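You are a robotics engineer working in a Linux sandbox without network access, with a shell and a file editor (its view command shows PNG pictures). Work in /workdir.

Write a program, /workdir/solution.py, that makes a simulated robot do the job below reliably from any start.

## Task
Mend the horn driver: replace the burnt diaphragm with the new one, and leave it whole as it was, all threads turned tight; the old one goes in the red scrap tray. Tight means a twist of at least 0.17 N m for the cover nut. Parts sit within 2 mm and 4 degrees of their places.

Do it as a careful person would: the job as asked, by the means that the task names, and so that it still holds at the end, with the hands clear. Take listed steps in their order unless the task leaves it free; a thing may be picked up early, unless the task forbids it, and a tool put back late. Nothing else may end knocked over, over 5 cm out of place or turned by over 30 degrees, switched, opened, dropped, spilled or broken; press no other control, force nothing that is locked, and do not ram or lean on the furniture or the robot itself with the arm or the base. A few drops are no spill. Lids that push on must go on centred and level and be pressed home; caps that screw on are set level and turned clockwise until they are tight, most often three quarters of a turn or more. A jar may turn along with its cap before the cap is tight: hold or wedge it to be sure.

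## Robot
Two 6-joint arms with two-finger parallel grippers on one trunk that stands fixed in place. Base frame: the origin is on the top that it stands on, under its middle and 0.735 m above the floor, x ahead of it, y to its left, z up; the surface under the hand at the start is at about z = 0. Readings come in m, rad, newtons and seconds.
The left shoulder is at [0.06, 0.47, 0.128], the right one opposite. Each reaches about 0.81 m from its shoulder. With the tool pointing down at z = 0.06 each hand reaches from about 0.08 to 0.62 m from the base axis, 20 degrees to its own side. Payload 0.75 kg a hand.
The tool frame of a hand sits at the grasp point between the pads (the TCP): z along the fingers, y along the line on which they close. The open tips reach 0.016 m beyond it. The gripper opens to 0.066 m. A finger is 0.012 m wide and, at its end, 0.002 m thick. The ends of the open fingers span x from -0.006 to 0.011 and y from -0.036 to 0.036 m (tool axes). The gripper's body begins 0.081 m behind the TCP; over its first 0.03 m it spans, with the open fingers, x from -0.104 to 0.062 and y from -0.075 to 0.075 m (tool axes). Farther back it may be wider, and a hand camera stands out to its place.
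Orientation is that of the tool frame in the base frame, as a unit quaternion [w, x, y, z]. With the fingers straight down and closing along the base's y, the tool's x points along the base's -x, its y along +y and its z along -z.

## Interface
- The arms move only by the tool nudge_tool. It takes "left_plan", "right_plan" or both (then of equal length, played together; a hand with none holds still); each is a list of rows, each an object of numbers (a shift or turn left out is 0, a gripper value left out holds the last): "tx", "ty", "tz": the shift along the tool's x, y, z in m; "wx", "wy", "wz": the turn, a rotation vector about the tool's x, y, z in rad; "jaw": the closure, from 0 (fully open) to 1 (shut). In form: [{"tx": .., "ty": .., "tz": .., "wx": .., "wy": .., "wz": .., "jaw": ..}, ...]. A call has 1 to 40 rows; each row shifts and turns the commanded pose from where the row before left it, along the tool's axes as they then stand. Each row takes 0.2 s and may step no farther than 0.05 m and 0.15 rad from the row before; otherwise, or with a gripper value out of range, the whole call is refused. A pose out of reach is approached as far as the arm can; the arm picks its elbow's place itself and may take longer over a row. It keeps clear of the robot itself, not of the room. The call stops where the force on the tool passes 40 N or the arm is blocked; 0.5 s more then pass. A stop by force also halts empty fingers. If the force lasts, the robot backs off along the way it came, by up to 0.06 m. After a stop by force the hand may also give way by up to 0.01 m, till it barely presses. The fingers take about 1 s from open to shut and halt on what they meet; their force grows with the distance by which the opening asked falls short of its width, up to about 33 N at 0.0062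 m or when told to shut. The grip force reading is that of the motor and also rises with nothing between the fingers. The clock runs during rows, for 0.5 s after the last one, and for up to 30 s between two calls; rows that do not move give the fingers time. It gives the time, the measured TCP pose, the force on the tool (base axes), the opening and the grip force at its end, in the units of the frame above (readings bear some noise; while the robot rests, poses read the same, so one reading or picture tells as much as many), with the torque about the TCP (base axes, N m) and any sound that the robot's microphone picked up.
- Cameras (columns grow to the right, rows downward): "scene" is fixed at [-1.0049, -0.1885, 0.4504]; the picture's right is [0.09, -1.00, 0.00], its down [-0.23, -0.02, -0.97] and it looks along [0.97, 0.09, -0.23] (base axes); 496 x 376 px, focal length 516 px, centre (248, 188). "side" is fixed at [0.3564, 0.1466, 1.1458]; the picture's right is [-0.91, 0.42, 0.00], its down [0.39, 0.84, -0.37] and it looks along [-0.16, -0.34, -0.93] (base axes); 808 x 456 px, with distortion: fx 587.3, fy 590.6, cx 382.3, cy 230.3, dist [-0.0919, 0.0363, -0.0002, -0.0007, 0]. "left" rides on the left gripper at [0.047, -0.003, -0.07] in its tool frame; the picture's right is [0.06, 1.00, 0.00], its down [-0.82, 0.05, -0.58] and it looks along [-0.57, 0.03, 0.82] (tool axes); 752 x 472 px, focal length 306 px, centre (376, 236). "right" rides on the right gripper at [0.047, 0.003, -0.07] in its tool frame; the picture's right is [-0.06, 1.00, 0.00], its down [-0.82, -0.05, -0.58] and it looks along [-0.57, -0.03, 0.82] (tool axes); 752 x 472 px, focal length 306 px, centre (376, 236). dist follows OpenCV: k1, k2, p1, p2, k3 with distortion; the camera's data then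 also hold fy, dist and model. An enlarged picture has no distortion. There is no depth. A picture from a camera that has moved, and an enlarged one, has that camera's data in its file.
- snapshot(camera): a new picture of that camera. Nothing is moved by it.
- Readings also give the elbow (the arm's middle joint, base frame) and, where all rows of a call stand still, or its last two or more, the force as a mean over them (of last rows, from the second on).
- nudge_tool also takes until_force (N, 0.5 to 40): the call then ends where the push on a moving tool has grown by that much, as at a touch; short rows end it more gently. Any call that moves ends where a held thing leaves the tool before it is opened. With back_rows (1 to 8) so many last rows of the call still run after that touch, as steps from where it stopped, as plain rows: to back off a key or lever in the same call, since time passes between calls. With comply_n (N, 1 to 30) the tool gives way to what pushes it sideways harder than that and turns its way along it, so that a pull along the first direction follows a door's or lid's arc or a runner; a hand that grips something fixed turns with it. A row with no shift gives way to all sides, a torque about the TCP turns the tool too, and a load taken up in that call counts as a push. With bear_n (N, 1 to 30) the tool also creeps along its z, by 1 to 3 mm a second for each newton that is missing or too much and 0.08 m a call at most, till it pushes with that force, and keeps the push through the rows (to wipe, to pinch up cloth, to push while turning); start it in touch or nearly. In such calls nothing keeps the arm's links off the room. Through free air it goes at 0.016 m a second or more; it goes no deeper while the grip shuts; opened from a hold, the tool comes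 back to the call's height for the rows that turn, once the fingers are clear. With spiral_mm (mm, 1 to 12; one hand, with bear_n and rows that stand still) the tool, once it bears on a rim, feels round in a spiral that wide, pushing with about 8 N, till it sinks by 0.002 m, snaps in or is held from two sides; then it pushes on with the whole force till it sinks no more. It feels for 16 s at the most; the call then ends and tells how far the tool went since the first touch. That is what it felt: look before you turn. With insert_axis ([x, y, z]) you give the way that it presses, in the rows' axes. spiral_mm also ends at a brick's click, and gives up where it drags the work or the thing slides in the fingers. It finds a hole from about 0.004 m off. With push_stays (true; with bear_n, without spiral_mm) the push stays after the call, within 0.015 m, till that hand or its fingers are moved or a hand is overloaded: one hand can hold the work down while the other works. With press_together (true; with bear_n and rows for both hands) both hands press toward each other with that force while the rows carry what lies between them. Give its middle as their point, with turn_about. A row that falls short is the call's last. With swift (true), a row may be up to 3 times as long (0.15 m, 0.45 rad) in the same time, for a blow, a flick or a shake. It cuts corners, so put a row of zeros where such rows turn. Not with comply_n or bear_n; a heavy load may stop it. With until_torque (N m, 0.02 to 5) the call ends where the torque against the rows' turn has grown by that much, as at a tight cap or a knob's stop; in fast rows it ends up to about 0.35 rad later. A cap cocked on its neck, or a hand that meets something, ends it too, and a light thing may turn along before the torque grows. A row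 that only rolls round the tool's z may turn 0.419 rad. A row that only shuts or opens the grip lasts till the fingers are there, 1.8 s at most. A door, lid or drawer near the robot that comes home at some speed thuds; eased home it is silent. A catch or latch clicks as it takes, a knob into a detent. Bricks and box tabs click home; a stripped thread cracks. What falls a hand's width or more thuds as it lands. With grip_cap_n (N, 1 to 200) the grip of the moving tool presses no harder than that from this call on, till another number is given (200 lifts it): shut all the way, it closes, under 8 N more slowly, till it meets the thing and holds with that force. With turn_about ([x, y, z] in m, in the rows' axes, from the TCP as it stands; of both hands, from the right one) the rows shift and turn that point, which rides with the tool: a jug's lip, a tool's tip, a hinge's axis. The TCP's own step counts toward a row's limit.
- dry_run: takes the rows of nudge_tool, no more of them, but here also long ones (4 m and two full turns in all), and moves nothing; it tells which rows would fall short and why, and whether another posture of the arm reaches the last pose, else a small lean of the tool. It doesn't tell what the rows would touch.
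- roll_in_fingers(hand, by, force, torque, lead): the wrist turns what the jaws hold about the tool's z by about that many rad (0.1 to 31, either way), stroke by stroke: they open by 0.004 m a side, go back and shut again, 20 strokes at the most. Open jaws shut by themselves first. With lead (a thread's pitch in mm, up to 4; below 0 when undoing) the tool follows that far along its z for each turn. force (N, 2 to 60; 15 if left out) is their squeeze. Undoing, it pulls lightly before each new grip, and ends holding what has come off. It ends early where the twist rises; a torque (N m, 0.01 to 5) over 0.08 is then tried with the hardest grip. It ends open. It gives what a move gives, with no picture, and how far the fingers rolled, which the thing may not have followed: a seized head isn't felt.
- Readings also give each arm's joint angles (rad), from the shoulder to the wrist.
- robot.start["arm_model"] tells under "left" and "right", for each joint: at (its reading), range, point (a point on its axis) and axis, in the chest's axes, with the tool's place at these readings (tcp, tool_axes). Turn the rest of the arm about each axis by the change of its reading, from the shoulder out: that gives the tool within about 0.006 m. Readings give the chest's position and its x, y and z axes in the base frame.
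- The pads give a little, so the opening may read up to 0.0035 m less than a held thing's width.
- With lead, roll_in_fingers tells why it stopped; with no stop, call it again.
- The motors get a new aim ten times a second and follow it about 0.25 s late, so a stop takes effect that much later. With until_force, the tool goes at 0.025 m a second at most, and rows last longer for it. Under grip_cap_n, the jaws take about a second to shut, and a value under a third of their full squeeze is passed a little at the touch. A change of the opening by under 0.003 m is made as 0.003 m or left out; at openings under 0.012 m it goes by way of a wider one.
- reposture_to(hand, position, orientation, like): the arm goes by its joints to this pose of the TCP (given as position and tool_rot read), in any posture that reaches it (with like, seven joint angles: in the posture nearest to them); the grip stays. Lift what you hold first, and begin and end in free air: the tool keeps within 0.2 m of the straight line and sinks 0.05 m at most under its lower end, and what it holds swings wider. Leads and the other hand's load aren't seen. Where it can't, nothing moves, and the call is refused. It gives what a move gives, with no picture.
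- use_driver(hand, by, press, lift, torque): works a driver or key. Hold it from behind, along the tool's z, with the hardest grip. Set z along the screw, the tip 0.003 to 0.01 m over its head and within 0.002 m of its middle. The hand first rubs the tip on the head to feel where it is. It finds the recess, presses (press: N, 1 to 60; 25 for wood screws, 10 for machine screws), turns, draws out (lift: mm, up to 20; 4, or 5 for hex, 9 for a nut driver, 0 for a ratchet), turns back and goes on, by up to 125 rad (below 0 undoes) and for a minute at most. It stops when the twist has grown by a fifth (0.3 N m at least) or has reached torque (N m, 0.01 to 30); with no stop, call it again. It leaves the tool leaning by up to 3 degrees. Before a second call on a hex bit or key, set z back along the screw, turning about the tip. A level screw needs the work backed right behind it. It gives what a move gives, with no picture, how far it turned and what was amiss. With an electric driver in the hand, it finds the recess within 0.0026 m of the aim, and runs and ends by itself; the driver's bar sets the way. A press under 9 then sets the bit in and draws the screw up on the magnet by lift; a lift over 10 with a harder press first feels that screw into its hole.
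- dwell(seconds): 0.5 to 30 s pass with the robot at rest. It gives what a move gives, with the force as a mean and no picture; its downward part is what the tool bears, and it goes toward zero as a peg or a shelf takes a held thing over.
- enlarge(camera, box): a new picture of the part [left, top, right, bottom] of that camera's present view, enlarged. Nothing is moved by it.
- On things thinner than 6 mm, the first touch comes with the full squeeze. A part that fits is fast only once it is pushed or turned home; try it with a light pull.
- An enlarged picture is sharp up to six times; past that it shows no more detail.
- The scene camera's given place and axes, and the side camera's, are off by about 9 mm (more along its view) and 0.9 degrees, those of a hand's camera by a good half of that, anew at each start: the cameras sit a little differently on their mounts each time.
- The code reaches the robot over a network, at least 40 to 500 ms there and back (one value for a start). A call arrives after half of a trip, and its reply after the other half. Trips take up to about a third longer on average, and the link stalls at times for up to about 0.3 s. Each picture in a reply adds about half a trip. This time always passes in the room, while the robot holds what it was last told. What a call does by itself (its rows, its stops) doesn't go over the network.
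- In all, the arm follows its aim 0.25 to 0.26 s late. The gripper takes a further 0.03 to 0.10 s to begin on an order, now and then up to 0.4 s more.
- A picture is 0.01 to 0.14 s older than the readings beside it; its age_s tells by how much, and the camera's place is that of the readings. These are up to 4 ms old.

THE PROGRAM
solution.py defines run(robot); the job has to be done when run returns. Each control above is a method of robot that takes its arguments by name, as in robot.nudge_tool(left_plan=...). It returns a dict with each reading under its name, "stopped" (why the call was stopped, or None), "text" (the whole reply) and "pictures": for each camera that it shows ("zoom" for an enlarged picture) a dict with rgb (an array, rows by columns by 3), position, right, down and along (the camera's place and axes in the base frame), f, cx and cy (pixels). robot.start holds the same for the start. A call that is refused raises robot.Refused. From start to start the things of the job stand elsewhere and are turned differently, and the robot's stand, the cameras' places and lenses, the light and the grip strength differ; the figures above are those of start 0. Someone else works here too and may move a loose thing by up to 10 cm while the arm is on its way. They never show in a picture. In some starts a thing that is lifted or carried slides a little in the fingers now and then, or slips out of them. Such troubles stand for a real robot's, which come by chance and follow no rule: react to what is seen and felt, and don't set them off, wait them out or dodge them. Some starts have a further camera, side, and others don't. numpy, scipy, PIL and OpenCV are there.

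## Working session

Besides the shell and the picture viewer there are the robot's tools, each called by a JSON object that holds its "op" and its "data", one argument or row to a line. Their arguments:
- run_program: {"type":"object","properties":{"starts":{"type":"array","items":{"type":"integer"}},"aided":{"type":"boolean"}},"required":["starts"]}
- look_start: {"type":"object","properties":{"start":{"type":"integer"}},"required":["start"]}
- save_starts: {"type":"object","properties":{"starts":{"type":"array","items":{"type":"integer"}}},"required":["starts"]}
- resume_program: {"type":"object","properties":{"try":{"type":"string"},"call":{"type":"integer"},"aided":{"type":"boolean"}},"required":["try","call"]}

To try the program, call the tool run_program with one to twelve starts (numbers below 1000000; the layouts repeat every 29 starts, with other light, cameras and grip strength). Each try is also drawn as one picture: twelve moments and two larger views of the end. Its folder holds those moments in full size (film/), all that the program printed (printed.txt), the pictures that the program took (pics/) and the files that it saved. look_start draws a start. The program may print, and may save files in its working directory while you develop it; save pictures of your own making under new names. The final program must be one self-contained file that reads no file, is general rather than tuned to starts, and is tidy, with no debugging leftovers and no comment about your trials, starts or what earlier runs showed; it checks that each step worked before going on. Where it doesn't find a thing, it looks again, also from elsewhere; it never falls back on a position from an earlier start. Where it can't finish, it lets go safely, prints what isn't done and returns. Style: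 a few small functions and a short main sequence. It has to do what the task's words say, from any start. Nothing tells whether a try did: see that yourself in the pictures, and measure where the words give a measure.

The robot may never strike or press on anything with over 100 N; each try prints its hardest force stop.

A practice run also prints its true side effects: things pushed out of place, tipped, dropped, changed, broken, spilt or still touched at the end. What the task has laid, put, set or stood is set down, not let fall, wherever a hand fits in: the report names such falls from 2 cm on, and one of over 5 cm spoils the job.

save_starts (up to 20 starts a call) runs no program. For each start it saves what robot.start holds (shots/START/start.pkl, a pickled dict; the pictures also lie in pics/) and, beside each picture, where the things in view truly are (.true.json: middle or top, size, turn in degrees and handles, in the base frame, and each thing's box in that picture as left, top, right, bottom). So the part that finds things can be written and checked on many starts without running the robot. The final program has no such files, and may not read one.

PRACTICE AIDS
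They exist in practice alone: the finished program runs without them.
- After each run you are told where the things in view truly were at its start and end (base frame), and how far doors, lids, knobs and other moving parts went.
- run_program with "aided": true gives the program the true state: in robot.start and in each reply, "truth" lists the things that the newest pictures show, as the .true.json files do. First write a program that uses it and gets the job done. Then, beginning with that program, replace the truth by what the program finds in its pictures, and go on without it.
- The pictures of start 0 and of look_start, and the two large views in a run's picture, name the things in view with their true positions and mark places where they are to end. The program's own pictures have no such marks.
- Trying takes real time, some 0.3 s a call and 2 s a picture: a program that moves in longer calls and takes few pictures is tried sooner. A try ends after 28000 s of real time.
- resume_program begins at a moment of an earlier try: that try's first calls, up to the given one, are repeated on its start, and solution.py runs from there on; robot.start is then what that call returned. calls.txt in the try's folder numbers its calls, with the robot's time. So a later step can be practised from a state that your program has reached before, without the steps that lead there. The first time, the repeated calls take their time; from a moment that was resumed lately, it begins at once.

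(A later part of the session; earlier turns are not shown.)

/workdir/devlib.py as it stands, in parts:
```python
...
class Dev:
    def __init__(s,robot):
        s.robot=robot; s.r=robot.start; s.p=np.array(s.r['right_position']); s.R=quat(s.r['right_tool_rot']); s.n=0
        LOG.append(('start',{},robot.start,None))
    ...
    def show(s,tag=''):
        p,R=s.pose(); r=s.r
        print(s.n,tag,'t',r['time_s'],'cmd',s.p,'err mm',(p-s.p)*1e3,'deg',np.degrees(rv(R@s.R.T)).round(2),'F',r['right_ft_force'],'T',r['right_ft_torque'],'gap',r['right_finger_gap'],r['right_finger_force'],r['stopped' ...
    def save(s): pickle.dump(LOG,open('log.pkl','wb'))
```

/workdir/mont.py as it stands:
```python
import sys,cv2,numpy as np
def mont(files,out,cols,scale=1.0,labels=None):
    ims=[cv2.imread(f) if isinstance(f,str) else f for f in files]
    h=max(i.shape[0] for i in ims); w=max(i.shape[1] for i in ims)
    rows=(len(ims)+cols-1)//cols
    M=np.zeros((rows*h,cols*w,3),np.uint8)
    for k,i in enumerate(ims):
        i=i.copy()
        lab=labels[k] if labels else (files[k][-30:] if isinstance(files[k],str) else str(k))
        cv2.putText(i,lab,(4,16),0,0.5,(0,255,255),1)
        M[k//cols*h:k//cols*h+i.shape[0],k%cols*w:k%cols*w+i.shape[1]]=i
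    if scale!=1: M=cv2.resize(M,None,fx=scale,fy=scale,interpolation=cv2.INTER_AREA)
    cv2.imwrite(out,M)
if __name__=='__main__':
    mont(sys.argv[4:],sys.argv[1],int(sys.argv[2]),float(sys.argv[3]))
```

View /workdir/v/a.png

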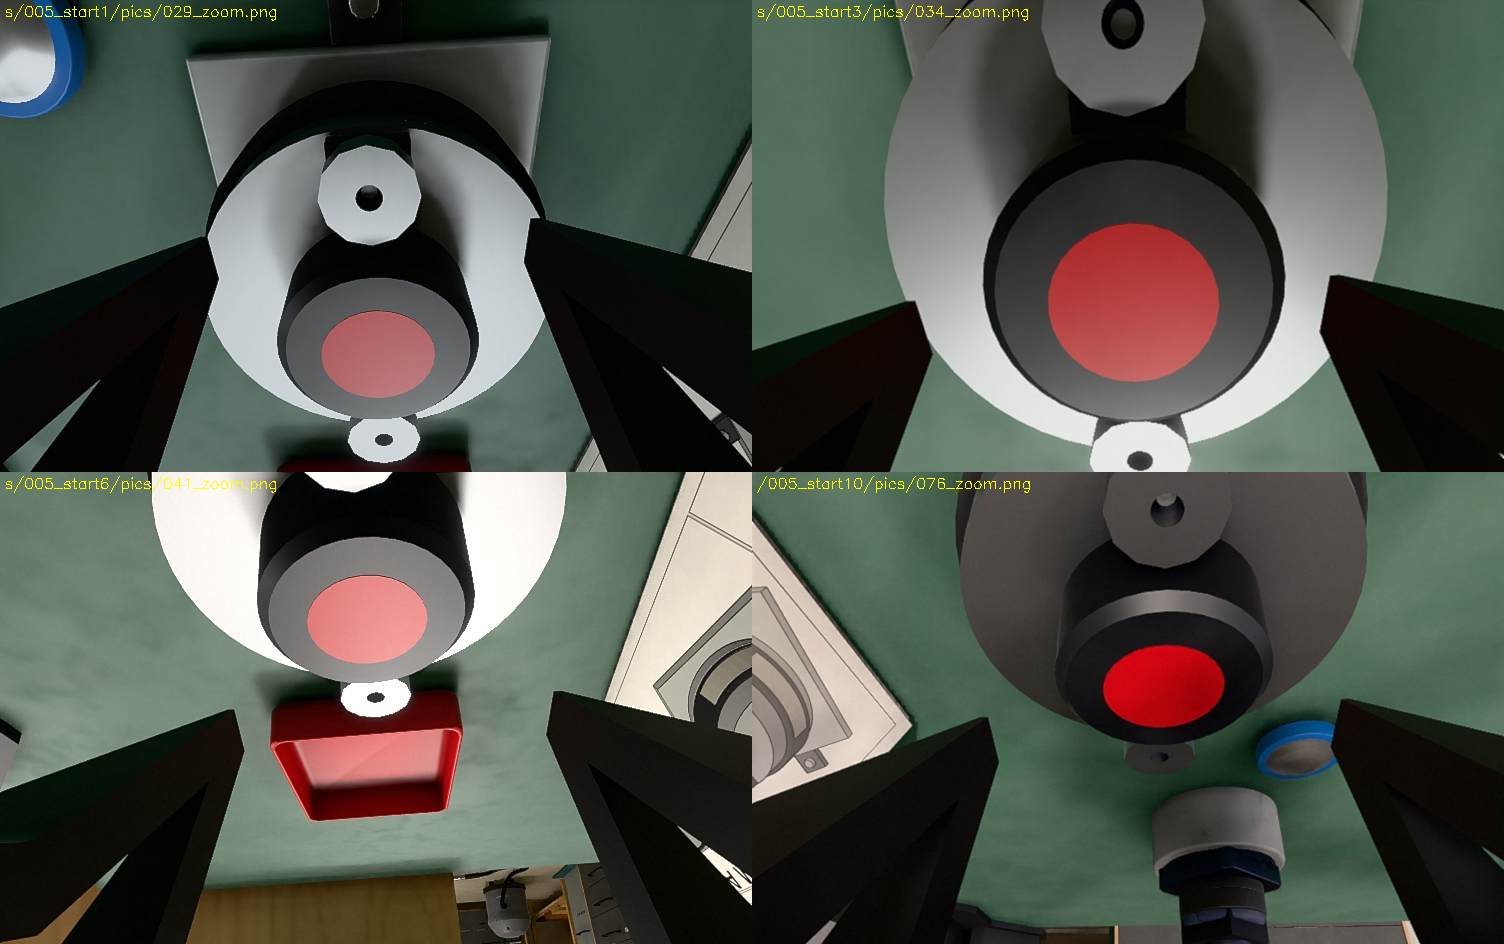

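```bash
cd /workdir; cat > fit0.py <<'E'
import numpy as np, cv2, pickle, glob
from scipy.spatial.transform import Rotation as Rot
from scipy.optimize import least_squares
np.set_printoptions(precision=4,suppress=True,linewidth=170)
def quat(q): return Rot.from_quat([q[1],q[2],q[3],q[0]]).as_matrix()
def rv(R): return Rot.from_matrix(R).as_rotvec()
def ex(w): return Rot.from_rotvec(w).as_matrix()
def H(R=None,p=(0,0,0)):
    T=np.eye(4); T[:3,3]=p
    if R is not None: T[:3,:3]=R
    return T
inv=np.linalg.inv
def ap(T,P): return P@T[:3,:3].T+T[:3,3]
class Pic:
    def __init__(s,d):
        s.rgb=d['rgb']; s.f=d['f']; s.c=np.array([d['cx']-.5,d['cy']-.5])
        U,_,V=np.linalg.svd(np.c_[d['right'],d['down'],d['along']])
        s.T=H(U@V,d['position']); s.g=None
    def grad(s):
        if s.g is None:
            im=cv2.GaussianBlur(s.rgb.astype(np.float32),(0,0),0.7)
            s.g=(cv2.Sobel(im,-1,1,0)/8,cv2.Sobel(im,-1,0,1)/8)
        return s.g
    def px(s,X): return X[...,:2]/X[...,2:]*s.f+s.c
    def ray(s,u): return np.r_[(np.array(u)-s.c)/s.f,1]
    def profile(s,u,n,offs):
        gx,gy=s.grad(); t=n[:,::-1]*[1,-1]
        Gx=Gy=0
        for k in (-1,0,1):
            m=(u[:,None]+offs[None,:,None]*n[:,None]+k*t[:,None]).astype(np.float32)
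            Gx=Gx+cv2.remap(gx,m,None,cv2.INTER_CUBIC)/3; Gy=Gy+cv2.remap(gy,m,None,cv2.INTER_CUBIC)/3
        gn=np.linalg.norm(Gx*n[:,None,:1]+Gy*n[:,None,1:],axis=2); gt=np.linalg.norm(Gx*t[:,None,:1]+Gy*t[:,None,1:],axis=2)
        return gn,gt
    def edges(s,u,n,reach):
        offs=np.arange(-2*reach-1,2*reach+1.01,.5)
        g,gt=s.profile(u,n,offs)
        pk=(g[:,1:-1]>g[:,:-2])&(g[:,1:-1]>=g[:,2:])&(g[:,1:-1]>2*gt[:,1:-1])&(g[:,1:-1]>2.5)
        w=pk*np.sqrt(g[:,1:-1])*np.exp(-.5*(offs[1:-1]/reach)**2)
        k=w.argmax(1)+1; i=np.arange(len(u)); a,b,c=g[i,k-1],g[i,k],g[i,k+1]
        return offs[k]+.25*(a-c)/np.minimum(a-2*b+c,-1e-6)*(w.max(1)>0), b*(w.max(1)>0)
def rim(r,z,x=0,y=0,n=60):
    a=(np.arange(n)+.5)*2*np.pi/n; c,s=np.cos(a),np.sin(a)
    return np.c_[x+r*c,y+r*s,z+0*a,-s,c,0*a]
def bar(a,b,n=16):
    a,b=np.array(a,float),np.array(b,float); t=(np.arange(n)+.5)[:,None]/n
    return np.c_[a+t*(b-a),np.tile((b-a)/np.linalg.norm(b-a),(n,1))]
def hidden(P,eye,solids):
    h=np.zeros(len(P),bool)
    for x,y,r,z0,z1 in solids:
        d=eye-P; t0=np.clip((z0-P[:,2])/d[:,2],0,1); t1=np.clip((z1-P[:,2])/d[:,2],0,1)
        q=P[:,:2]-[x,y]; t=np.clip(-(q*d[:,:2]).sum(1)/(d[:,:2]**2).sum(1),t0,t1)
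        h|=(P[:,2]<z1-1e-4)&(np.linalg.norm(q+t[:,None]*d[:,:2],axis=1)<r-1e-4)
    return h
def proj(pic,T,M):
    u=pic.px(ap(T,M[:,:3])); t=pic.px(ap(T,M[:,:3]+1e-4*M[:,3:6]))-u; t/=np.linalg.norm(t,axis=1)[:,None]
    return u,t[:,::-1]*[1,-1]
def load(run):
    L=pickle.load(open(f'runs/{run}/log.pkl','rb')); out=[]; last=None
    for name,kw,r,cmd in L:
        if 'right_position' in r: last=r
        for k,d in r.get('pictures',{}).items():
            if k=='right' or (k=='zoom' and kw.get('camera')=='right'):
                p=Pic(d); p.r=last; p.own='right_position' in r; p.zoom=k=='zoom'; p.tool=H(quat(last['right_tool_rot']),last['right_position']); p.gap=last['right_finger_gap']; p.cmd=cmd
                out.append(p)
    return out,L
def draw(pic,u,col=(0,255,0),im=None):
    im=pic.rgb[...,::-1].copy() if im is None else im
    for a in np.round(u).astype(int):
        if 0<=a[0]<im.shape[1] and 0<=a[1]<im.shape[0]: cv2.circle(im,tuple(map(int,a)),1,col,-1)
    return im
E
python3 - <<'E'
from fit0 import *
from mont import mont
P,L=load('005_start3')
print([ (p.gap,p.own,p.zoom) for p in P[:10]])
print([ (k,list(r)) for k,kw,r,c in L if k in('snapshot','enlarge')][-2:])
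ims=[cv2.resize((255*(p.rgb[130:400,170:560,::-1]/255.)**.5).astype(np.uint8),None,fx=2,fy=2,interpolation=cv2.INTER_CUBIC) for p in (P[1],P[3],P[5],P[6])]
mont(ims,'v/a.png',2)
E
```

```text
[(0.0661, True, False), (0.0661, False, False), (0.058, False, False), (0.049, False, False), (0.036, False, False), (0.025, False, False), (0.013, False, False), (0.0657, False, False), (0.0657, False, True), (0.0657, False, False)]
[('snapshot', ['stopped', 'text', 'taken', 'truth', 'pictures']), ('enlarge', ['stopped', 'text', '1.57 times; it has an f, cx and cy of its own', 'truth', 'pictures'])]
```

View /workdir/v/a.png

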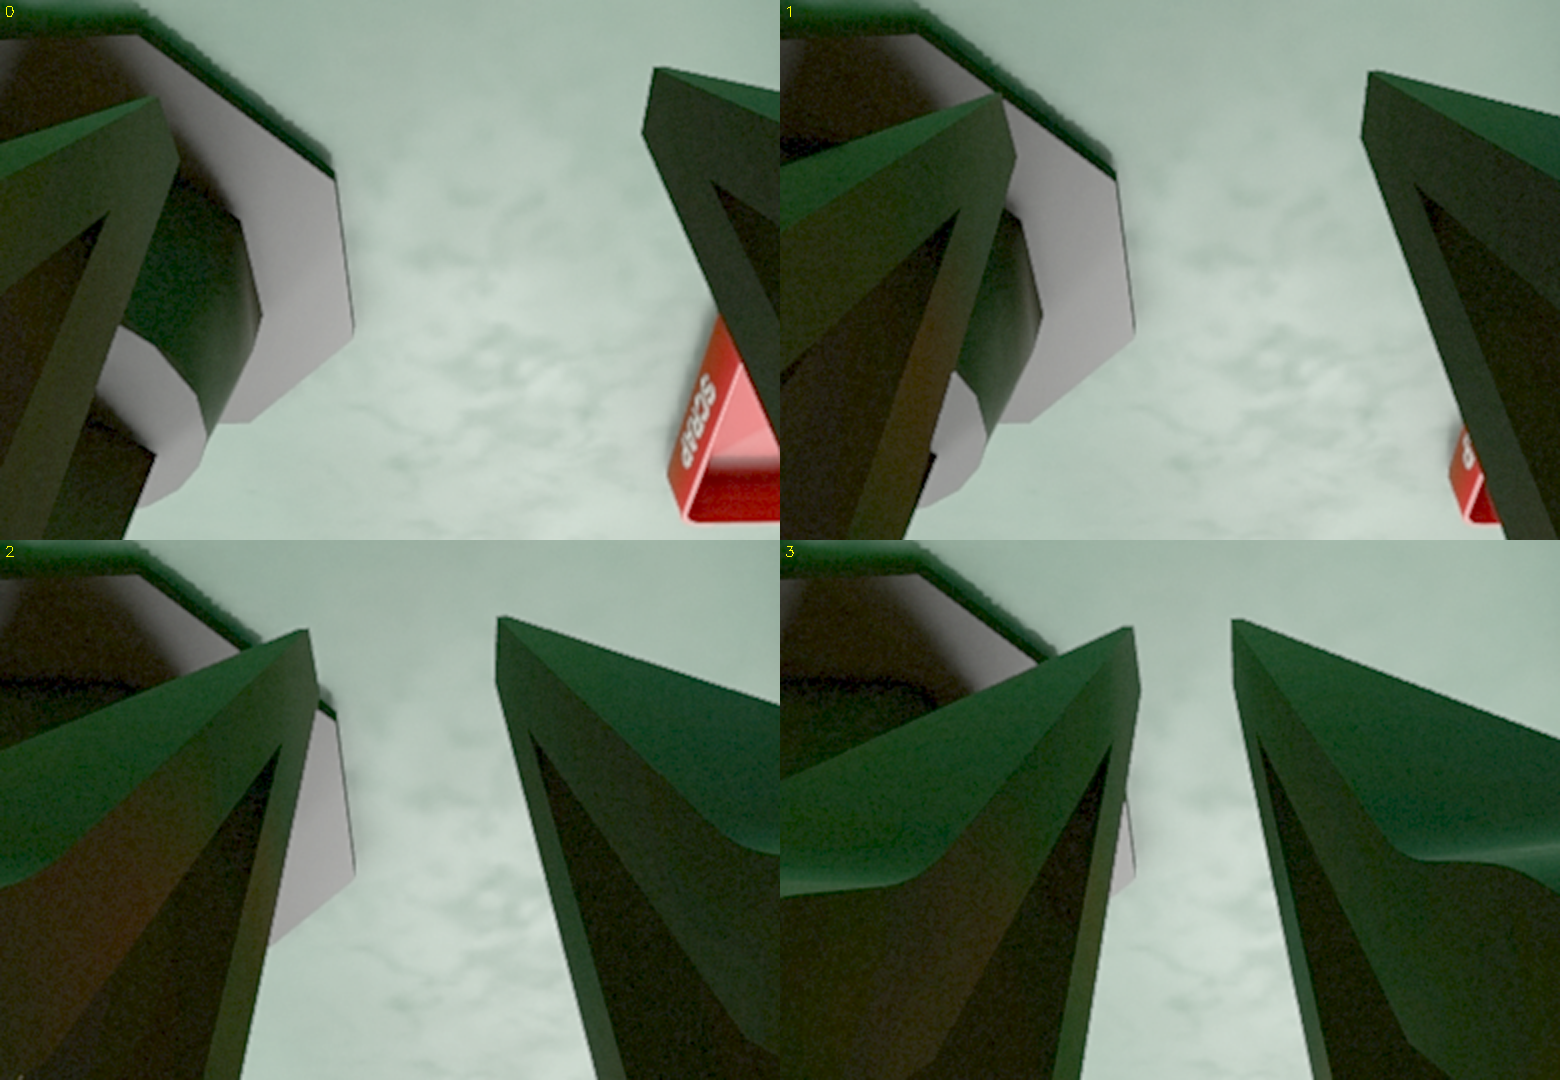

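```bash
cd /workdir; cat > fing0.py <<'E'
from fit0 import *
from mont import mont
from scipy.sparse import lil_matrix
def fingers(m,gap,side=(1,-1)):
    xa,xb,zt,xc,yc,xd,yd,th,dg,zb=m; out=[]
    for s in side:
        y=gap/2+dg
        out+=[bar([xa,s*y,zt],[xb,s*y,zb],12)[2:-2],bar([xb,s*y,zb],[xc,s*(y+yc),-0.035],24)[1:],bar([xa,s*(y+th),zt],[xd,s*(y+yd),-0.01],20)[1:]]
    return np.vstack(out)
nom=None
P,L=load('005_start3')
groups=[]
for s in range(29):
    st=pickle.load(open(f'shots/{s}/start.pkl','rb')); p=Pic(st['pictures']['right']); p.tool=H(quat(st['right_tool_rot']),st['right_position']); p.gap=st['right_finger_gap']; groups.append([p])
Ts=np.array([inv(g[0].tool)@g[0].T for g in groups]); nom=H(Rot.from_matrix(Ts[:,:3,:3]).mean().as_matrix(),Ts[:,:3,3].mean(0)); print(nom)
for s in (1,3,6,10): groups[s]=[p for p in load(f'005_start{s}')[0] if not p.zoom][:16]
# init
obs=[(0.049,1,0,(464.5,165.5)),(0.049,1,0,(460.5,198.5)),(0.049,1,1,(460.5,198.5)),(0.049,1,1,(537.5,400)),(0.049,1,2,(560,188.5)),(0.049,1,2,(469,165.5)),
(0.013,1,0,(396,170)),(0.013,1,0,(396.5,202.5)),(0.013,1,1,(396.5,202.5)),(0.013,1,1,(436,400)),(0.013,1,2,(560,229)),(0.013,1,2,(400,170)),
(0.013,-1,0,(346.5,173)),(0.013,-1,0,(350,205)),(0.013,-1,1,(350,205)),(0.013,-1,1,(320,400)),(0.013,-1,2,(170,249)),(0.013,-1,2,(342,173))]
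m0=np.array([0.005,-0.005,0.016,-0.015,0,0.012,0.015,0.002,0,0.016])
def cam(x): return nom@H(ex(x[:3]),x[3:6])
def r0(x):
    r=[]
    for g,s,k,u in obs:
        M=fingers(x[:10],g,(s,))[[4,20,40][k]][None]; a,n=proj(P[0],inv(cam(x[10:])),M); r.append((a[0]-u)@n[0])
    return np.r_[r,(x[:10]-m0)/np.array([3,3,.1,30,3,30,30,.1,.1,.1])*1e3,x[10:13]/0.005,x[13:]/0.003]
x=least_squares(r0,np.r_[m0,np.zeros(6)],x_scale=1e-3).x; print(x); m=x[:10]
X=np.zeros((29,6))
def coarse(p,m):
    gx,gy=p.grad(); gx=cv2.GaussianBlur(gx.sum(2),(0,0),1.5); gy=cv2.GaussianBlur(gy.sum(2),(0,0),1.5)
    M=fingers(m,p.gap); _,n=proj(p,inv(nom),M); Xc=ap(inv(nom),M[:,:3])
    r=np.arange(-10,10.1,.5)*1e-3; G=np.array(np.meshgrid(r,r,r)).reshape(3,-1).T
    u=np.round(p.px(Xc[None]-G[:,None])).astype(int); i=u[...,1].clip(0,471); j=u[...,0].clip(0,751)
    sc=np.sqrt(np.abs(gx[i,j]*n[:,0]+gy[i,j]*n[:,1])).mean(1)
    return G[sc.argmax()]
for s,g in enumerate(groups): X[s,3:]=coarse(g[0],m)
for it,reach in enumerate([3,2,1.5,1,1]):
    C=[]
    for s,g in enumerate(groups):
        for p in g:
            M=fingers(m,p.gap); u,n=proj(p,inv(cam(X[s])),M); d,w=p.edges(u,n,reach); C.append((s,p,u+d[:,None]*n,n,(w>5)*1./len(g)**.25))
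    def res(x):
        r=[((p.px(ap(inv(cam(x[10+6*s:16+6*s])),fingers(x[:10],p.gap)[:,:3]))-u)*n).sum(1)*w for s,p,u,n,w in C]
        Y=x[10:].reshape(-1,6)
        return np.r_[np.concatenate(r),(Y/np.array([.01]*3+[.003]*3)).ravel()*.3,(x[7]-0.002)*1e4]
    N=len(C[0][2]); S=lil_matrix((N*len(C)+175,184)); S[:,:10]=1
    for k,c in enumerate(C): S[k*N:(k+1)*N,10+6*c[0]:16+6*c[0]]=1
    for k in range(174): S[N*len(C)+k,10+k]=1
    o=least_squares(res,np.r_[m,X.ravel()],loss='cauchy',f_scale=.4,x_scale=1e-3,jac_sparsity=S,max_nfev=15,tr_options=dict(atol=1e-10,btol=1e-10,maxiter=2000)); m=o.x[:10]; X=o.x[10:].reshape(-1,6)
    print(m*1e3,np.median(np.abs(o.fun[o.fun!=0])))
for s in range(29): print(s,np.degrees(X[s,:3]).round(2),(nom[:3,:3]@X[s,3:]*1e3).round(1))
print(X.std(0))
pickle.dump((m,X,nom),open('fing.pkl','wb'))
mont([draw(groups[s][k],proj(groups[s][k],inv(cam(X[s])),fingers(m,groups[s][k].gap))[0]) for s,k in [(3,5),(2,0),(4,0),(7,0)]],'v/a.png',2)
E
time python3 fing0.py
```

```text
[[-0.0601 -0.8169 -0.5737  0.0474]
 [ 0.9982 -0.0491 -0.0347  0.0028]
 [ 0.0002 -0.5747  0.8183 -0.071 ]
 [ 0.      0.      0.      1.    ]]
[ 0.0078 -0.0015  0.016  -0.0168  0.0043  0.0134  0.0125  0.002   0.0001  0.016  -0.0003  0.0009 -0.0005  0.0007 -0.0007  0.0119]
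[  8.8585  -0.9514  13.8377 -19.2946   5.1622  13.5012  12.6409   1.9979  -0.0766  14.0371] 0.12315138932494904
[  8.8582  -1.0193  13.8475 -19.4792   5.2047  13.5402  12.5329   1.9839  -0.0679  14.0613] 0.11616312469132029
[  8.8434  -1.0337  13.8721 -19.4297   5.1758  13.5485  12.49     1.9825  -0.0609  14.0814] 0.11459386064303118
[  8.8347  -1.0409  13.887  -19.4157   5.1647  13.5539  12.4616   1.9815  -0.0573  14.0921] 0.11269196809150925
[  8.8267  -1.0475  13.9018 -19.4025   5.1546  13.5576  12.4436   1.9798  -0.0541  14.1001] 0.11110566877576544
0 [-0.01 -0.01 -0.04] [ 1.7 -5.5  1.7]
1 [-0.07  0.17  0.1 ] [ 1.9  1.1 -6.4]
2 [ 0.   -0.02  0.02] [ 9.8  1.2 -5.7]
3 [-0.12 -0.09  0.15] [-5.6  0.7  8.4]
4 [0.02 0.   0.06] [ 3.6 -3.7 -5.5]
5 [ 0.01 -0.02  0.02] [-4.3  2.2  3.6]
6 [ 0.01 -0.16 -0.09] [ 2.7 -3.2 -7.7]
7 [ 0.   -0.   -0.09] [ 4.9 -1.  -8.2]
8 [0.01 0.   0.04] [ 8.6  2.  -6.9]
9 [-0.    0.    0.06] [-4.4  0.8 -5.5]
10 [-0.   -0.18 -0.45] [ 0.  -6.2  2.2]
11 [0.   0.01 0.08] [ 3.  -1.3 -7.1]
12 [-0.01  0.   -0.11] [-0.8 -1.4 -1.9]
13 [0.01 0.01 0.11] [ 1.8 -4.2  3.6]
14 [ 0.01 -0.01 -0.08] [3.1 1.5 2.6]
15 [ 0.01 -0.01  0.06] [-0.6  0.   4. ]
16 [ 0.   -0.03  0.02] [3.6 2.8 3.2]
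17 [ 0.02 -0.    0.08] [-1.7  3.5 -0.8]
18 [-0.01 -0.   -0.09] [ 0.6 -4.2 -2. ]
19 [ 0.01 -0.01 -0.09] [-1.  -6.6 -4.7]
20 [ 0.01 -0.01 -0.04] [ 2.6 -2.4 -9.2]
21 [ 0.   -0.   -0.09] [ 3.1  4.8 -6. ]
22 [ 0.02 -0.01 -0.04] [-2.8 -1.5  2.4]
23 [ 0.02 -0.01  0.11] [-9.8 -2.7  5.7]
24 [-0.   -0.01 -0.09] [ 1.6  5.2 -4.3]
25 [-0.01 -0.01 -0.07] [ 5.6  1.4 -9.5]
26 [ 0.02 -0.01  0.05] [ 2.3  2.8 -1.1]
27 [ 0.   -0.   -0.05] [  6.4   1.  -11.9]
28 [0.01 0.01 0.07] [-3.2 -0.9  2.6]
[0.0005 0.001  0.002  0.0031 0.0027 0.0061]
real	0m55.884s
user	0m38.230s
sys	0m17.780s
```

View /workdir/v/a.png

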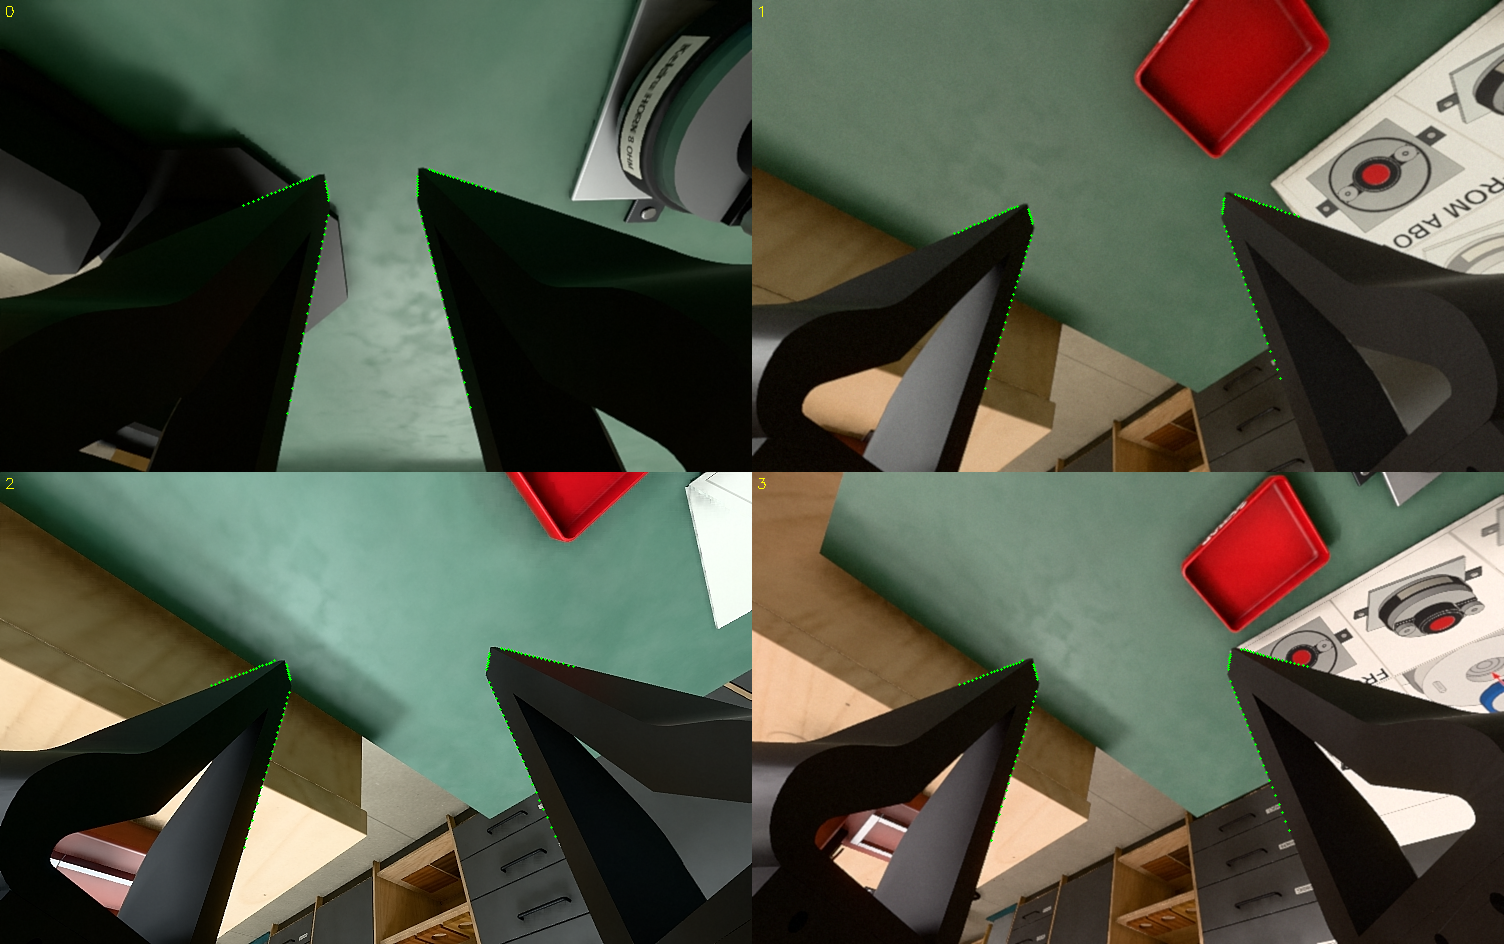

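```bash
cd /workdir; cat > drv0.py <<'E'
from fit0 import *
from mont import mont
import sys
fm,FX,nom=pickle.load(open('fing.pkl','rb'))
names='bw bz tw tx tz br bx bh mr mz mz0 pr cr cz rr rz nx nz hr ew'.split()
m0=np.array([65,5,11,89,4,4.5,77,7,63,46,16,60,26,86.,16,86.2,44,79,3.2,10.5])*1e-3
def model(m):
    bw,bz,tw,tx,tz,br,bx,bh,mr,mz,mz0,pr,cr,cz,rr,rz,nx,nz,hr,ew=m; o=[]
    for s in (1,-1):
        o+=[bar([s*bw,-bw*.95,bz],[s*bw,-.016,bz],10),bar([s*bw,bw*.95,bz],[s*bw,.016,bz],10),bar([-bw*.95,s*bw,bz],[bw*.95,s*bw,bz],24)]
        o+=[bar([s*tx,-tw*.8,tz],[s*tx,tw*.8,tz],4),bar([s*.07,tw,tz],[s*(tx-.002),tw,tz],4),bar([s*.07,-tw,tz],[s*(tx-.002),-tw,tz],4)]
        o+=[rim(hr,nz,s*nx,0,12),rim(br,bh,s*bx,0,10)]
    o+=[rim(mr,mz,n=60),rim(mr,mz0,n=60),rim(pr,.06,n=90),rim(cr,cz,n=40),rim(rr,rz,n=40)]
    return np.vstack(o),np.concatenate([[k]*len(a) for k,a in enumerate(o)])
SOL=[(0,0,.0625,.016,.046),(0,0,.06,.005,.06),(0,0,.029,.06,.083),(0,0,.0258,.06,.0859),(.044,0,.0135,.06,.0789),(-.044,0,.0135,.06,.0789),(.034,0,.012,.06,.066),(-.034,0,.012,.06,.066)]
def fmask(p,Ttc):
    im=np.zeros(p.rgb.shape[:2],np.uint8); xa,xb,zt,xc,yc,xd,yd,th,dg,zb=fm
    for s in (1,-1):
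        y=p.gap/2
        Q=np.array([[xa,s*y,zt],[xb,s*y,zt],[xc-.008,s*(y+yc+.002),-.056],[xc,s*(y+.05),-.056],[.02,s*(y+.04),-.045],[xd+.003,s*(y+yd+.007),-.025],[xa,s*(y+th),zt]])
        cv2.fillPoly(im,[cv2.convexHull(np.round(p.px(ap(inv(Ttc),Q))).astype(np.int32))],1)
    return cv2.dilate(im,np.ones((9,9),np.uint8))
def vis(p,T,M):
    u,n=proj(p,T,M); h,w=p.rgb.shape[:2]
    ok=(u[:,0]>4)&(u[:,0]<w-5)&(u[:,1]>4)&(u[:,1]<h-5)&~hidden(M[:,:3],inv(T)[:3,3],SOL)
    ok[ok]=p.mask[u[ok,1].astype(int),u[ok,0].astype(int)]==0
    return ok
def coarse(p,T,M,R=40,yaws=np.radians(np.arange(-9,9.1,1.5)),scales=(-.012,-.006,0,.006,.012)):
    gx,gy=p.grad(); best=(-1,)
    A=cv2.GaussianBlur((gx*gx).sum(2),(0,0),1.5);B=cv2.GaussianBlur((gx*gy).sum(2),(0,0),1.5);C=cv2.GaussianBlur((gy*gy).sum(2),(0,0),1.5)
    N=A+C+30; c2=(A-C)/N*(p.mask==0); s2=2*B/N*(p.mask==0); h,w=A.shape
    M=M[vis(p,T,M)]; r=np.arange(-R,R+1,2)
    for y in yaws:
      for dz in scales:
        T2=H(None,T[:3,3]/np.linalg.norm(T[:3,3])*dz)@T@H(ex([0,0,y])); u,n=proj(p,T2,M); u=np.round(u).astype(int)
        i=(u[:,1,None,None]+r[None,:,None]).clip(0,h-1); j=(u[:,0,None,None]+r[None,None,:]).clip(0,w-1)
        sc=(c2[i,j]*(n[:,0]**2-n[:,1]**2)[:,None,None]+s2[i,j]*(2*n[:,0]*n[:,1])[:,None,None]).mean(0)
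        a,b=np.unravel_index(sc.argmax(),sc.shape)
        if sc[a,b]>best[0]:
            c=p.px(ap(T2,M[:,:3].mean(0))); v0=p.ray(c); v1=p.ray(c+[r[b],r[a]])
            best=(sc[a,b],H(ex(np.cross(v0,v1)/np.linalg.norm(v0)/np.linalg.norm(v1)))@T2)
    return best
def upd(T,x): return T@H(ex(x[:3]),x[3:6])
def track(p,T,M,reaches=(5,4,3,2,2,1.5,1)):
    for reach in reaches:
        K=M[vis(p,T,M)]; u,n=proj(p,T,K); d,g=p.edges(u,n,reach); q=u+d[:,None]*n; w0=np.minimum(g/15,1)
        for it in range(3):
            f=lambda x:((p.px(ap(upd(T,x),K[:,:3]))-q)*n).sum(1)
            r=f(np.zeros(6)); J=np.array([(f(e*1e-6)-r)/1e-6 for e in np.eye(6)]).T; w=w0/(1+(r/(.5*reach))**2)
            T=upd(T,-np.linalg.solve(J.T@(J*w[:,None]),J.T@(r*w)))
    return T,np.mean((np.abs(r)<.7)&(g>0))
if __name__=='__main__':
    V=[]; m=m0.copy()
    if len(sys.argv)>1: m=pickle.load(open('drv.pkl','rb'))[0]
    M,ids=model(m); D=H(ex([0,0,-np.pi/4]),[.2157,-.145,0])
    for s in (1,3,6,10):
        Ttc=nom@H(ex(FX[s,:3]),FX[s,3:])
        for k,p in enumerate(load(f'005_start{s}')[0][7:]):
            p.mask=fmask(p,Ttc); p.s=s; p.k=k; p.Ttc=Ttc
            if p.zoom: T=V[-1].To
            else: sc,T=coarse(p,inv(p.tool@Ttc)@D,M)
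            p.To,q=track(p,T,M); V.append(p); p.q=q
            tt=D@inv(p.To)@inv(Ttc)
            print(s,k,int(p.zoom),round(sc,2),round(q,2),((tt[:3,3]-p.tool[:3,3])*1e3).round(1),np.degrees(rv(tt[:3,:3]@p.tool[:3,:3].T)).round(2))
    for p in V: p.g=None
    pickle.dump(V,open('V.pkl','wb'))
    mont([draw(p,proj(p,p.To,M[vis(p,p.To,M)])[0]) for p in (V[1],V[5],V[22+21],V[44+17])],'v/a.png',2)
E
time python3 drv0.py | awk 'NR<=44'
```

```text
1 0 0 0.71 0.39 [-0.7 -0.   0.3] [-2.58 -2.26  0.46]
1 1 1 0.71 0.25 [-1.9 -3.4  0.2] [-1.23 -2.8   0.76]
1 2 0 0.66 0.37 [ 0.1 -0.1  8.1] [-1.25 -0.54  0.02]
1 3 1 0.66 0.38 [-0.2 -0.4  8.7] [-1.08 -0.43  0.48]
1 4 0 0.62 0.34 [-0.2 -0.4  5.3] [-1.39 -0.82  0.26]
1 5 1 0.62 0.33 [-0.2 -0.2  5.7] [-1.29 -0.68  0.16]
1 6 0 0.61 0.47 [ 4.8 -3.3 -3.2] [-4.38  2.36  0.37]
1 7 1 0.61 0.3 [ 4.8 -3.2 -2.9] [-4.22  2.43  0.47]
1 8 0 0.55 0.46 [ 1.1 -1.8  8.3] [-2.39 -1.62  1.06]
1 9 0 0.69 0.43 [ 3.9 -6.  -2.5] [-3.34 -1.61 12.59]
1 10 1 0.69 0.33 [ 4.4 -5.3 -2. ] [-3.75 -0.74 12.61]
1 11 0 0.62 0.35 [-1.6 -2.5  6.5] [-0.49 -0.74  0.59]
1 12 0 0.64 0.34 [2.5 0.9 5.9] [-2.15  0.06  0.26]
1 13 0 0.64 0.43 [-0.4 -1.3  4.2] [-2.57 -1.03 -0.05]
1 14 0 0.62 0.35 [ 8.7 -7.1  2.8] [-0.22  3.5   0.49]
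1 15 1 0.62 0.25 [ 8.7 -6.2  1.9] [-0.46  3.66  0.63]
1 16 0 0.53 0.45 [ 1.2 -4.8 -4. ] [0.95 0.14 0.32]
1 17 1 0.53 0.39 [ 1.1 -4.6 -4.3] [0.85 0.22 0.33]
1 18 0 0.54 0.42 [ 2.3 -4.1  2.1] [-2.92  0.21  0.24]
1 19 0 0.55 0.45 [ 0.9 -5.8 -4.1] [ 0.55 -0.17  0.3 ]
1 20 0 0.63 0.31 [ 2.9 -4.6  4.7] [-2.12 -0.68  1.22]
1 21 1 0.63 0.31 [ 0.4 -5.1  1.6] [ 0.02 -1.17  0.05]
3 0 0 0.69 0.42 [-7.4  2.9 13.1] [1.51 1.27 1.81]
3 1 1 0.69 0.25 [-9.5  4.2 13. ] [0.99 0.71 2.18]
3 2 0 0.62 0.35 [-6.7  4.4  9. ] [1.07 1.5  1.01]
3 3 1 0.62 0.36 [-7.1  4.2  9.3] [1.08 1.51 1.43]
3 4 0 0.58 0.36 [-8.1  3.6  5.6] [0.78 0.75 2.13]
3 5 1 0.58 0.35 [-7.6  4.1  6.2] [0.84 1.05 1.67]
3 6 0 0.61 0.47 [-1.1  2.1 -2. ] [-1.83  4.24  0.77]
3 7 1 0.61 0.28 [-1.2  2.  -1.9] [-1.74  4.22  0.7 ]
3 8 0 0.54 0.43 [-4.1  3.5  8.3] [-0.1  -0.39  1.83]
3 9 0 0.71 0.42 [-5.4  2.3  3.6] [ 0.39  2.88 -3.85]
3 10 1 0.71 0.39 [-5.5  2.6  3.6] [ 0.27  2.77 -4.03]
3 11 0 0.56 0.35 [-9.7 -2.3  4.9] [4.4  0.48 3.55]
3 12 0 0.6 0.23 [-0.7  7.2  5.8] [ 0.04  3.87 -1.21]
3 13 0 0.58 0.44 [-6.7 -7.   9.8] [3.71 1.86 1.25]
3 14 0 0.55 0.37 [-4.5  5.6  4.2] [-0.62  0.8   1.57]
3 15 1 0.55 0.28 [-4.9  7.5  2.8] [-1.34  0.69  1.96]
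3 16 0 0.49 0.3 [-3.   1.8  2. ] [-0.71  0.47  0.88]
3 17 1 0.49 0.21 [-2.4  1.1  2.3] [-0.39  0.81  0.59]
3 18 0 0.52 0.37 [-3.  -5.1  6.7] [2.8  0.68 0.25]
3 19 0 0.57 0.28 [-2.9  2.8  2.3] [-1.03  0.54  1.24]
3 20 0 0.58 0.41 [ 5.3 -0.4 10.4] [2.9  0.47 2.92]
3 21 1 0.58 0.38 [ 6.   0.8 10.5] [2.84 0.42 5.33]
real	0m31.293s
user	0m23.450s
sys	0m7.929s
```

View /workdir/v/a.png

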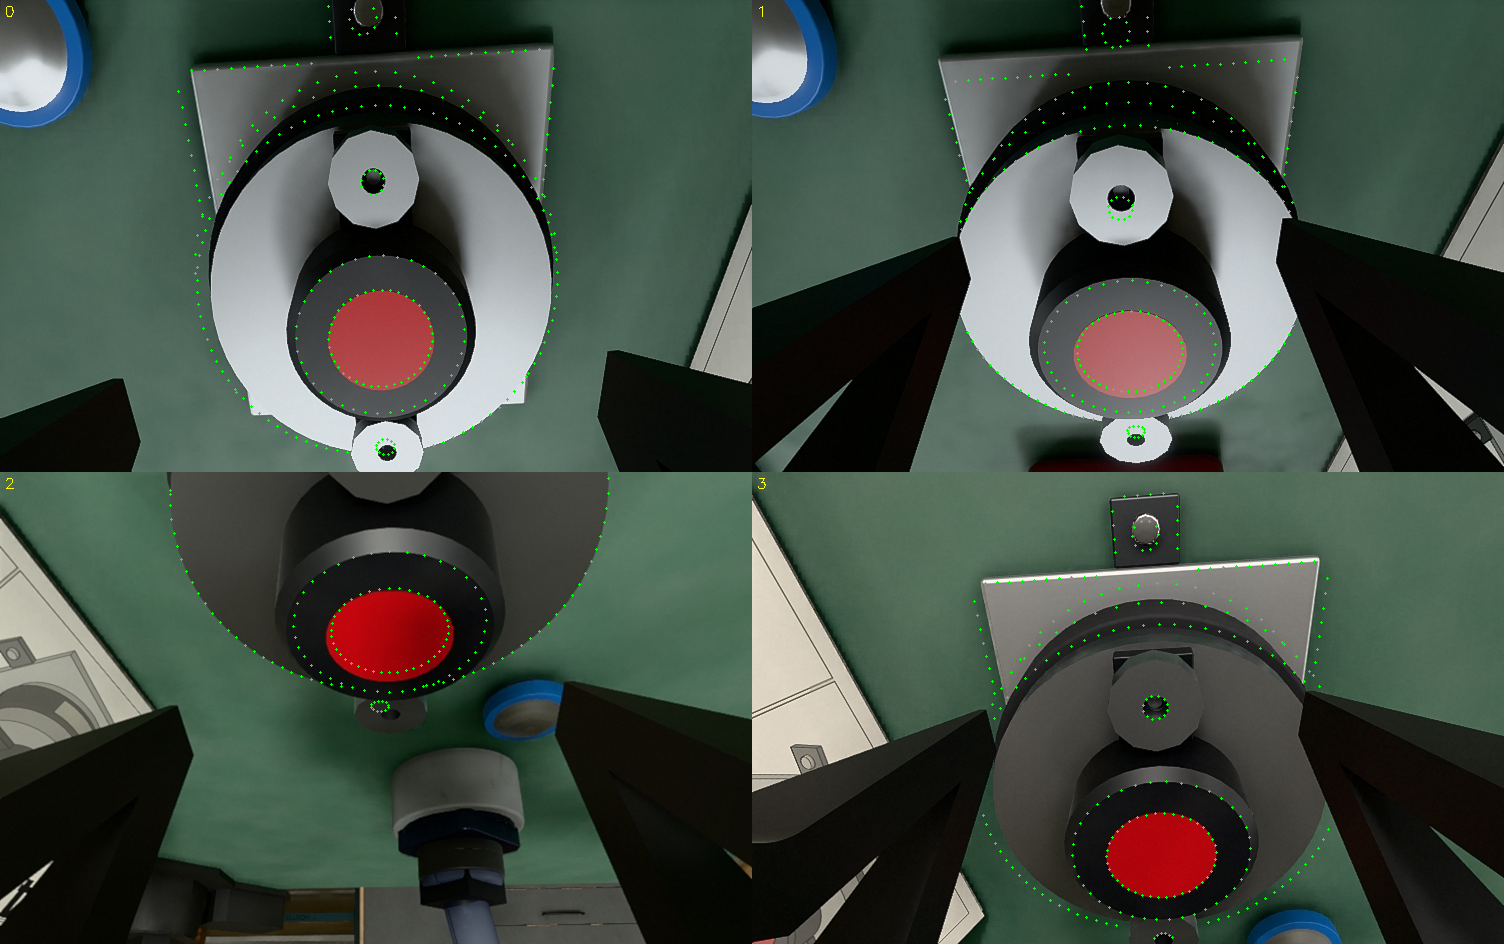

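```bash
cd /workdir; python3 - <<'E'
s=open('drv0.py').read()
s=s.replace("m0=np.array([65,5,11,89,4,4.5,77,7,63,46,16,60,26,86.,16,86.2,44,79,3.2,10.5])","m0=np.array([65,5,11.5,90,4,4.5,78,8,59,45,23,56,26,86.,16.5,86.2,44,79,3.2,61])")
s=s.replace("bar([s*bw,-bw*.95,bz],[s*bw,-.016,bz],10),bar([s*bw,bw*.95,bz],[s*bw,.016,bz],10),bar([-bw*.95,s*bw,bz],[bw*.95,s*bw,bz],24)","bar([s*bw,-ew*.95,bz],[s*bw,-.016,bz],10),bar([s*bw,ew*.95,bz],[s*bw,.016,bz],10),bar([-bw*.95,s*ew,bz],[bw*.95,s*ew,bz],24)")
s=s.replace("(0,0,.0625,.016,.046),(0,0,.06,.005,.06)","(0,0,.058,.024,.044),(0,0,.0555,.005,.06)")
open('drv0.py','w').write(s)
E
cat > ba.py <<'E'
from drv0 import *
import os
V=pickle.load(open('V.pkl','rb')); m=pickle.load(open('drv.pkl','rb'))[0] if os.path.exists('drv.pkl') else m0.copy()
V=[p for p in V if p.k not in (9,10,20,21) or p.q>.5]
sig=np.full(len(m),0.004); sig[[names.index('nx'),names.index('nz')]]=[1e-6,3e-4]
for reach in eval(sys.argv[1]):
    M,ids=model(m); dM=[model(m+e*1e-6)[0] for e in np.eye(len(m))]
    A=np.diag(1/sig**2); b=(m-m0)/sig**2; rs=[]; R={}
    for p in V:
        p.To,p.q=track(p,p.To,M,(reach,)); T=p.To; ok=vis(p,T,M); K=M[ok]; u,n=proj(p,T,K); d,g=p.edges(u,n,reach); q=u+d[:,None]*n; p.g=None
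        f=lambda T,K:((p.px(ap(T,K[:,:3]))-q)*n).sum(1)
        r=f(T,K); J=np.array([(f(upd(T,e*1e-6),K)-r)/1e-6 for e in np.eye(6)]).T; Jm=np.array([(f(T,k[ok])-r)/1e-6 for k in dM]).T
        w=np.minimum(g/15,1)/(1+(r/(.5*reach))**2); S=np.linalg.solve(J.T@(J*w[:,None]),J.T@(Jm*w[:,None])); Jr=Jm-J@S
        A+=Jr.T@(Jr*w[:,None]); b+=Jr.T@(r*w)
        for i,rr,gg in zip(ids[ok],r,g): R.setdefault(i,[]).append((rr,gg))
    m=m-np.linalg.solve(A,b); print(reach,np.mean([p.q for p in V]).round(2),dict(zip(names,(m*1e3).round(2).tolist())))
for i in sorted(R):
    a=np.array(R[i]); print(i,len(a),'inl',np.mean((np.abs(a[:,0])<.7)&(a[:,1]>0)).round(2),'g',np.median(a[:,1]).round(0),end=' | ')
pickle.dump((m,),open('drv.pkl','wb')); pickle.dump(V,open('V2.pkl','wb'))
M,ids=model(m)
mont([draw(p,proj(p,p.To,M[vis(p,p.To,M)])[0]) for p in [p for p in V if (p.s,p.k) in [(1,1),(1,5),(3,7),(6,17)]]],'v/a.png',2)
E
python3 drv0.py >/dev/null; python3 ba.py "[4,4,3,3,2,2]" | tail -2; python3 drv0.py 1 > /dev/null; python3 ba.py "[3,3,2,2,1.5,1.5,1,1]"|tail -3
```

```text
2 0.85 {'bw': 67.69, 'bz': 4.68, 'tw': 12.13, 'tx': 89.91, 'tz': 3.22, 'br': 4.75, 'bx': 80.13, 'bh': 6.55, 'mr': 60.16, 'mz': 40.82, 'mz0': 23.02, 'pr': 56.05, 'cr': 25.98, 'cz': 86.09, 'rr': 16.05, 'rz': 86.4, 'nx': 44.0, 'nz': 79.02, 'hr': 3.18, 'ew': 61.8}
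0 303 inl 0.98 g 89.0 | 1 267 inl 0.98 g 88.0 | 2 603 inl 0.67 g 35.0 | 3 91 inl 0.87 g 30.0 | 4 99 inl 0.97 g 25.0 | 5 102 inl 0.78 g 16.0 | 6 990 inl 0.9 g 101.0 | 7 254 inl 0.7 g 47.0 | 8 361 inl 0.55 g 29.0 | 9 322 inl 0.73 g 28.0 | 10 690 inl 0.89 g 70.0 | 11 97 inl 0.35 g 6.0 | 12 129 inl 0.64 g 4.0 | 13 133 inl 0.75 g 7.0 | 14 851 inl 0.97 g 73.0 | 15 326 inl 0.66 g 34.0 | 16 1788 inl 0.45 g 38.0 | 17 1415 inl 0.71 g 46.0 | 18 5532 inl 0.95 g 60.0 | 19 3323 inl 0.83 g 37.0 | 20 3446 inl 0.98 g 40.0 | 1 0.87 {'bw': 67.69, 'bz': 4.76, 'tw': 12.13, 'tx': 89.93, 'tz': 3.41, 'br': 4.78, 'bx': 80.08, 'bh': 6.69, 'mr': 60.03, 'mz': 41.77, 'mz0': 21.9, 'pr': 56.04, 'cr': 25.96, 'cz': 86.04, 'rr': 16.05, 'rz': 86.4, 'nx': 44.0, 'nz': 79.02, 'hr': 3.18, 'ew': 61.79}
1 0.87 {'bw': 67.68, 'bz': 4.79, 'tw': 12.13, 'tx': 89.93, 'tz': 3.42, 'br': 4.79, 'bx': 80.06, 'bh': 6.72, 'mr': 60.0, 'mz': 42.04, 'mz0': 21.65, 'pr': 56.04, 'cr': 25.96, 'cz': 86.03, 'rr': 16.04, 'rz': 86.41, 'nx': 44.0, 'nz': 79.02, 'hr': 3.18, 'ew': 61.78}
0 303 inl 0.98 g 89.0 | 1 267 inl 0.98 g 88.0 | 2 603 inl 0.63 g 34.0 | 3 91 inl 0.91 g 29.0 | 4 99 inl 0.98 g 24.0 | 5 102 inl 0.8 g 16.0 | 6 990 inl 0.9 g 101.0 | 7 255 inl 0.7 g 46.0 | 8 361 inl 0.52 g 27.0 | 9 321 inl 0.72 g 28.0 | 10 690 inl 0.89 g 70.0 | 11 97 inl 0.39 g 5.0 | 12 129 inl 0.69 g 4.0 | 13 133 inl 0.8 g 6.0 | 14 851 inl 0.97 g 73.0 | 15 326 inl 0.7 g 33.0 | 16 1803 inl 0.51 g 31.0 | 17 1379 inl 0.79 g 43.0 | 18 5533 inl 0.95 g 60.0 | 19 3325 inl 0.87 g 35.0 | 20 3446 inl 0.96 g 40.0 | 
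```

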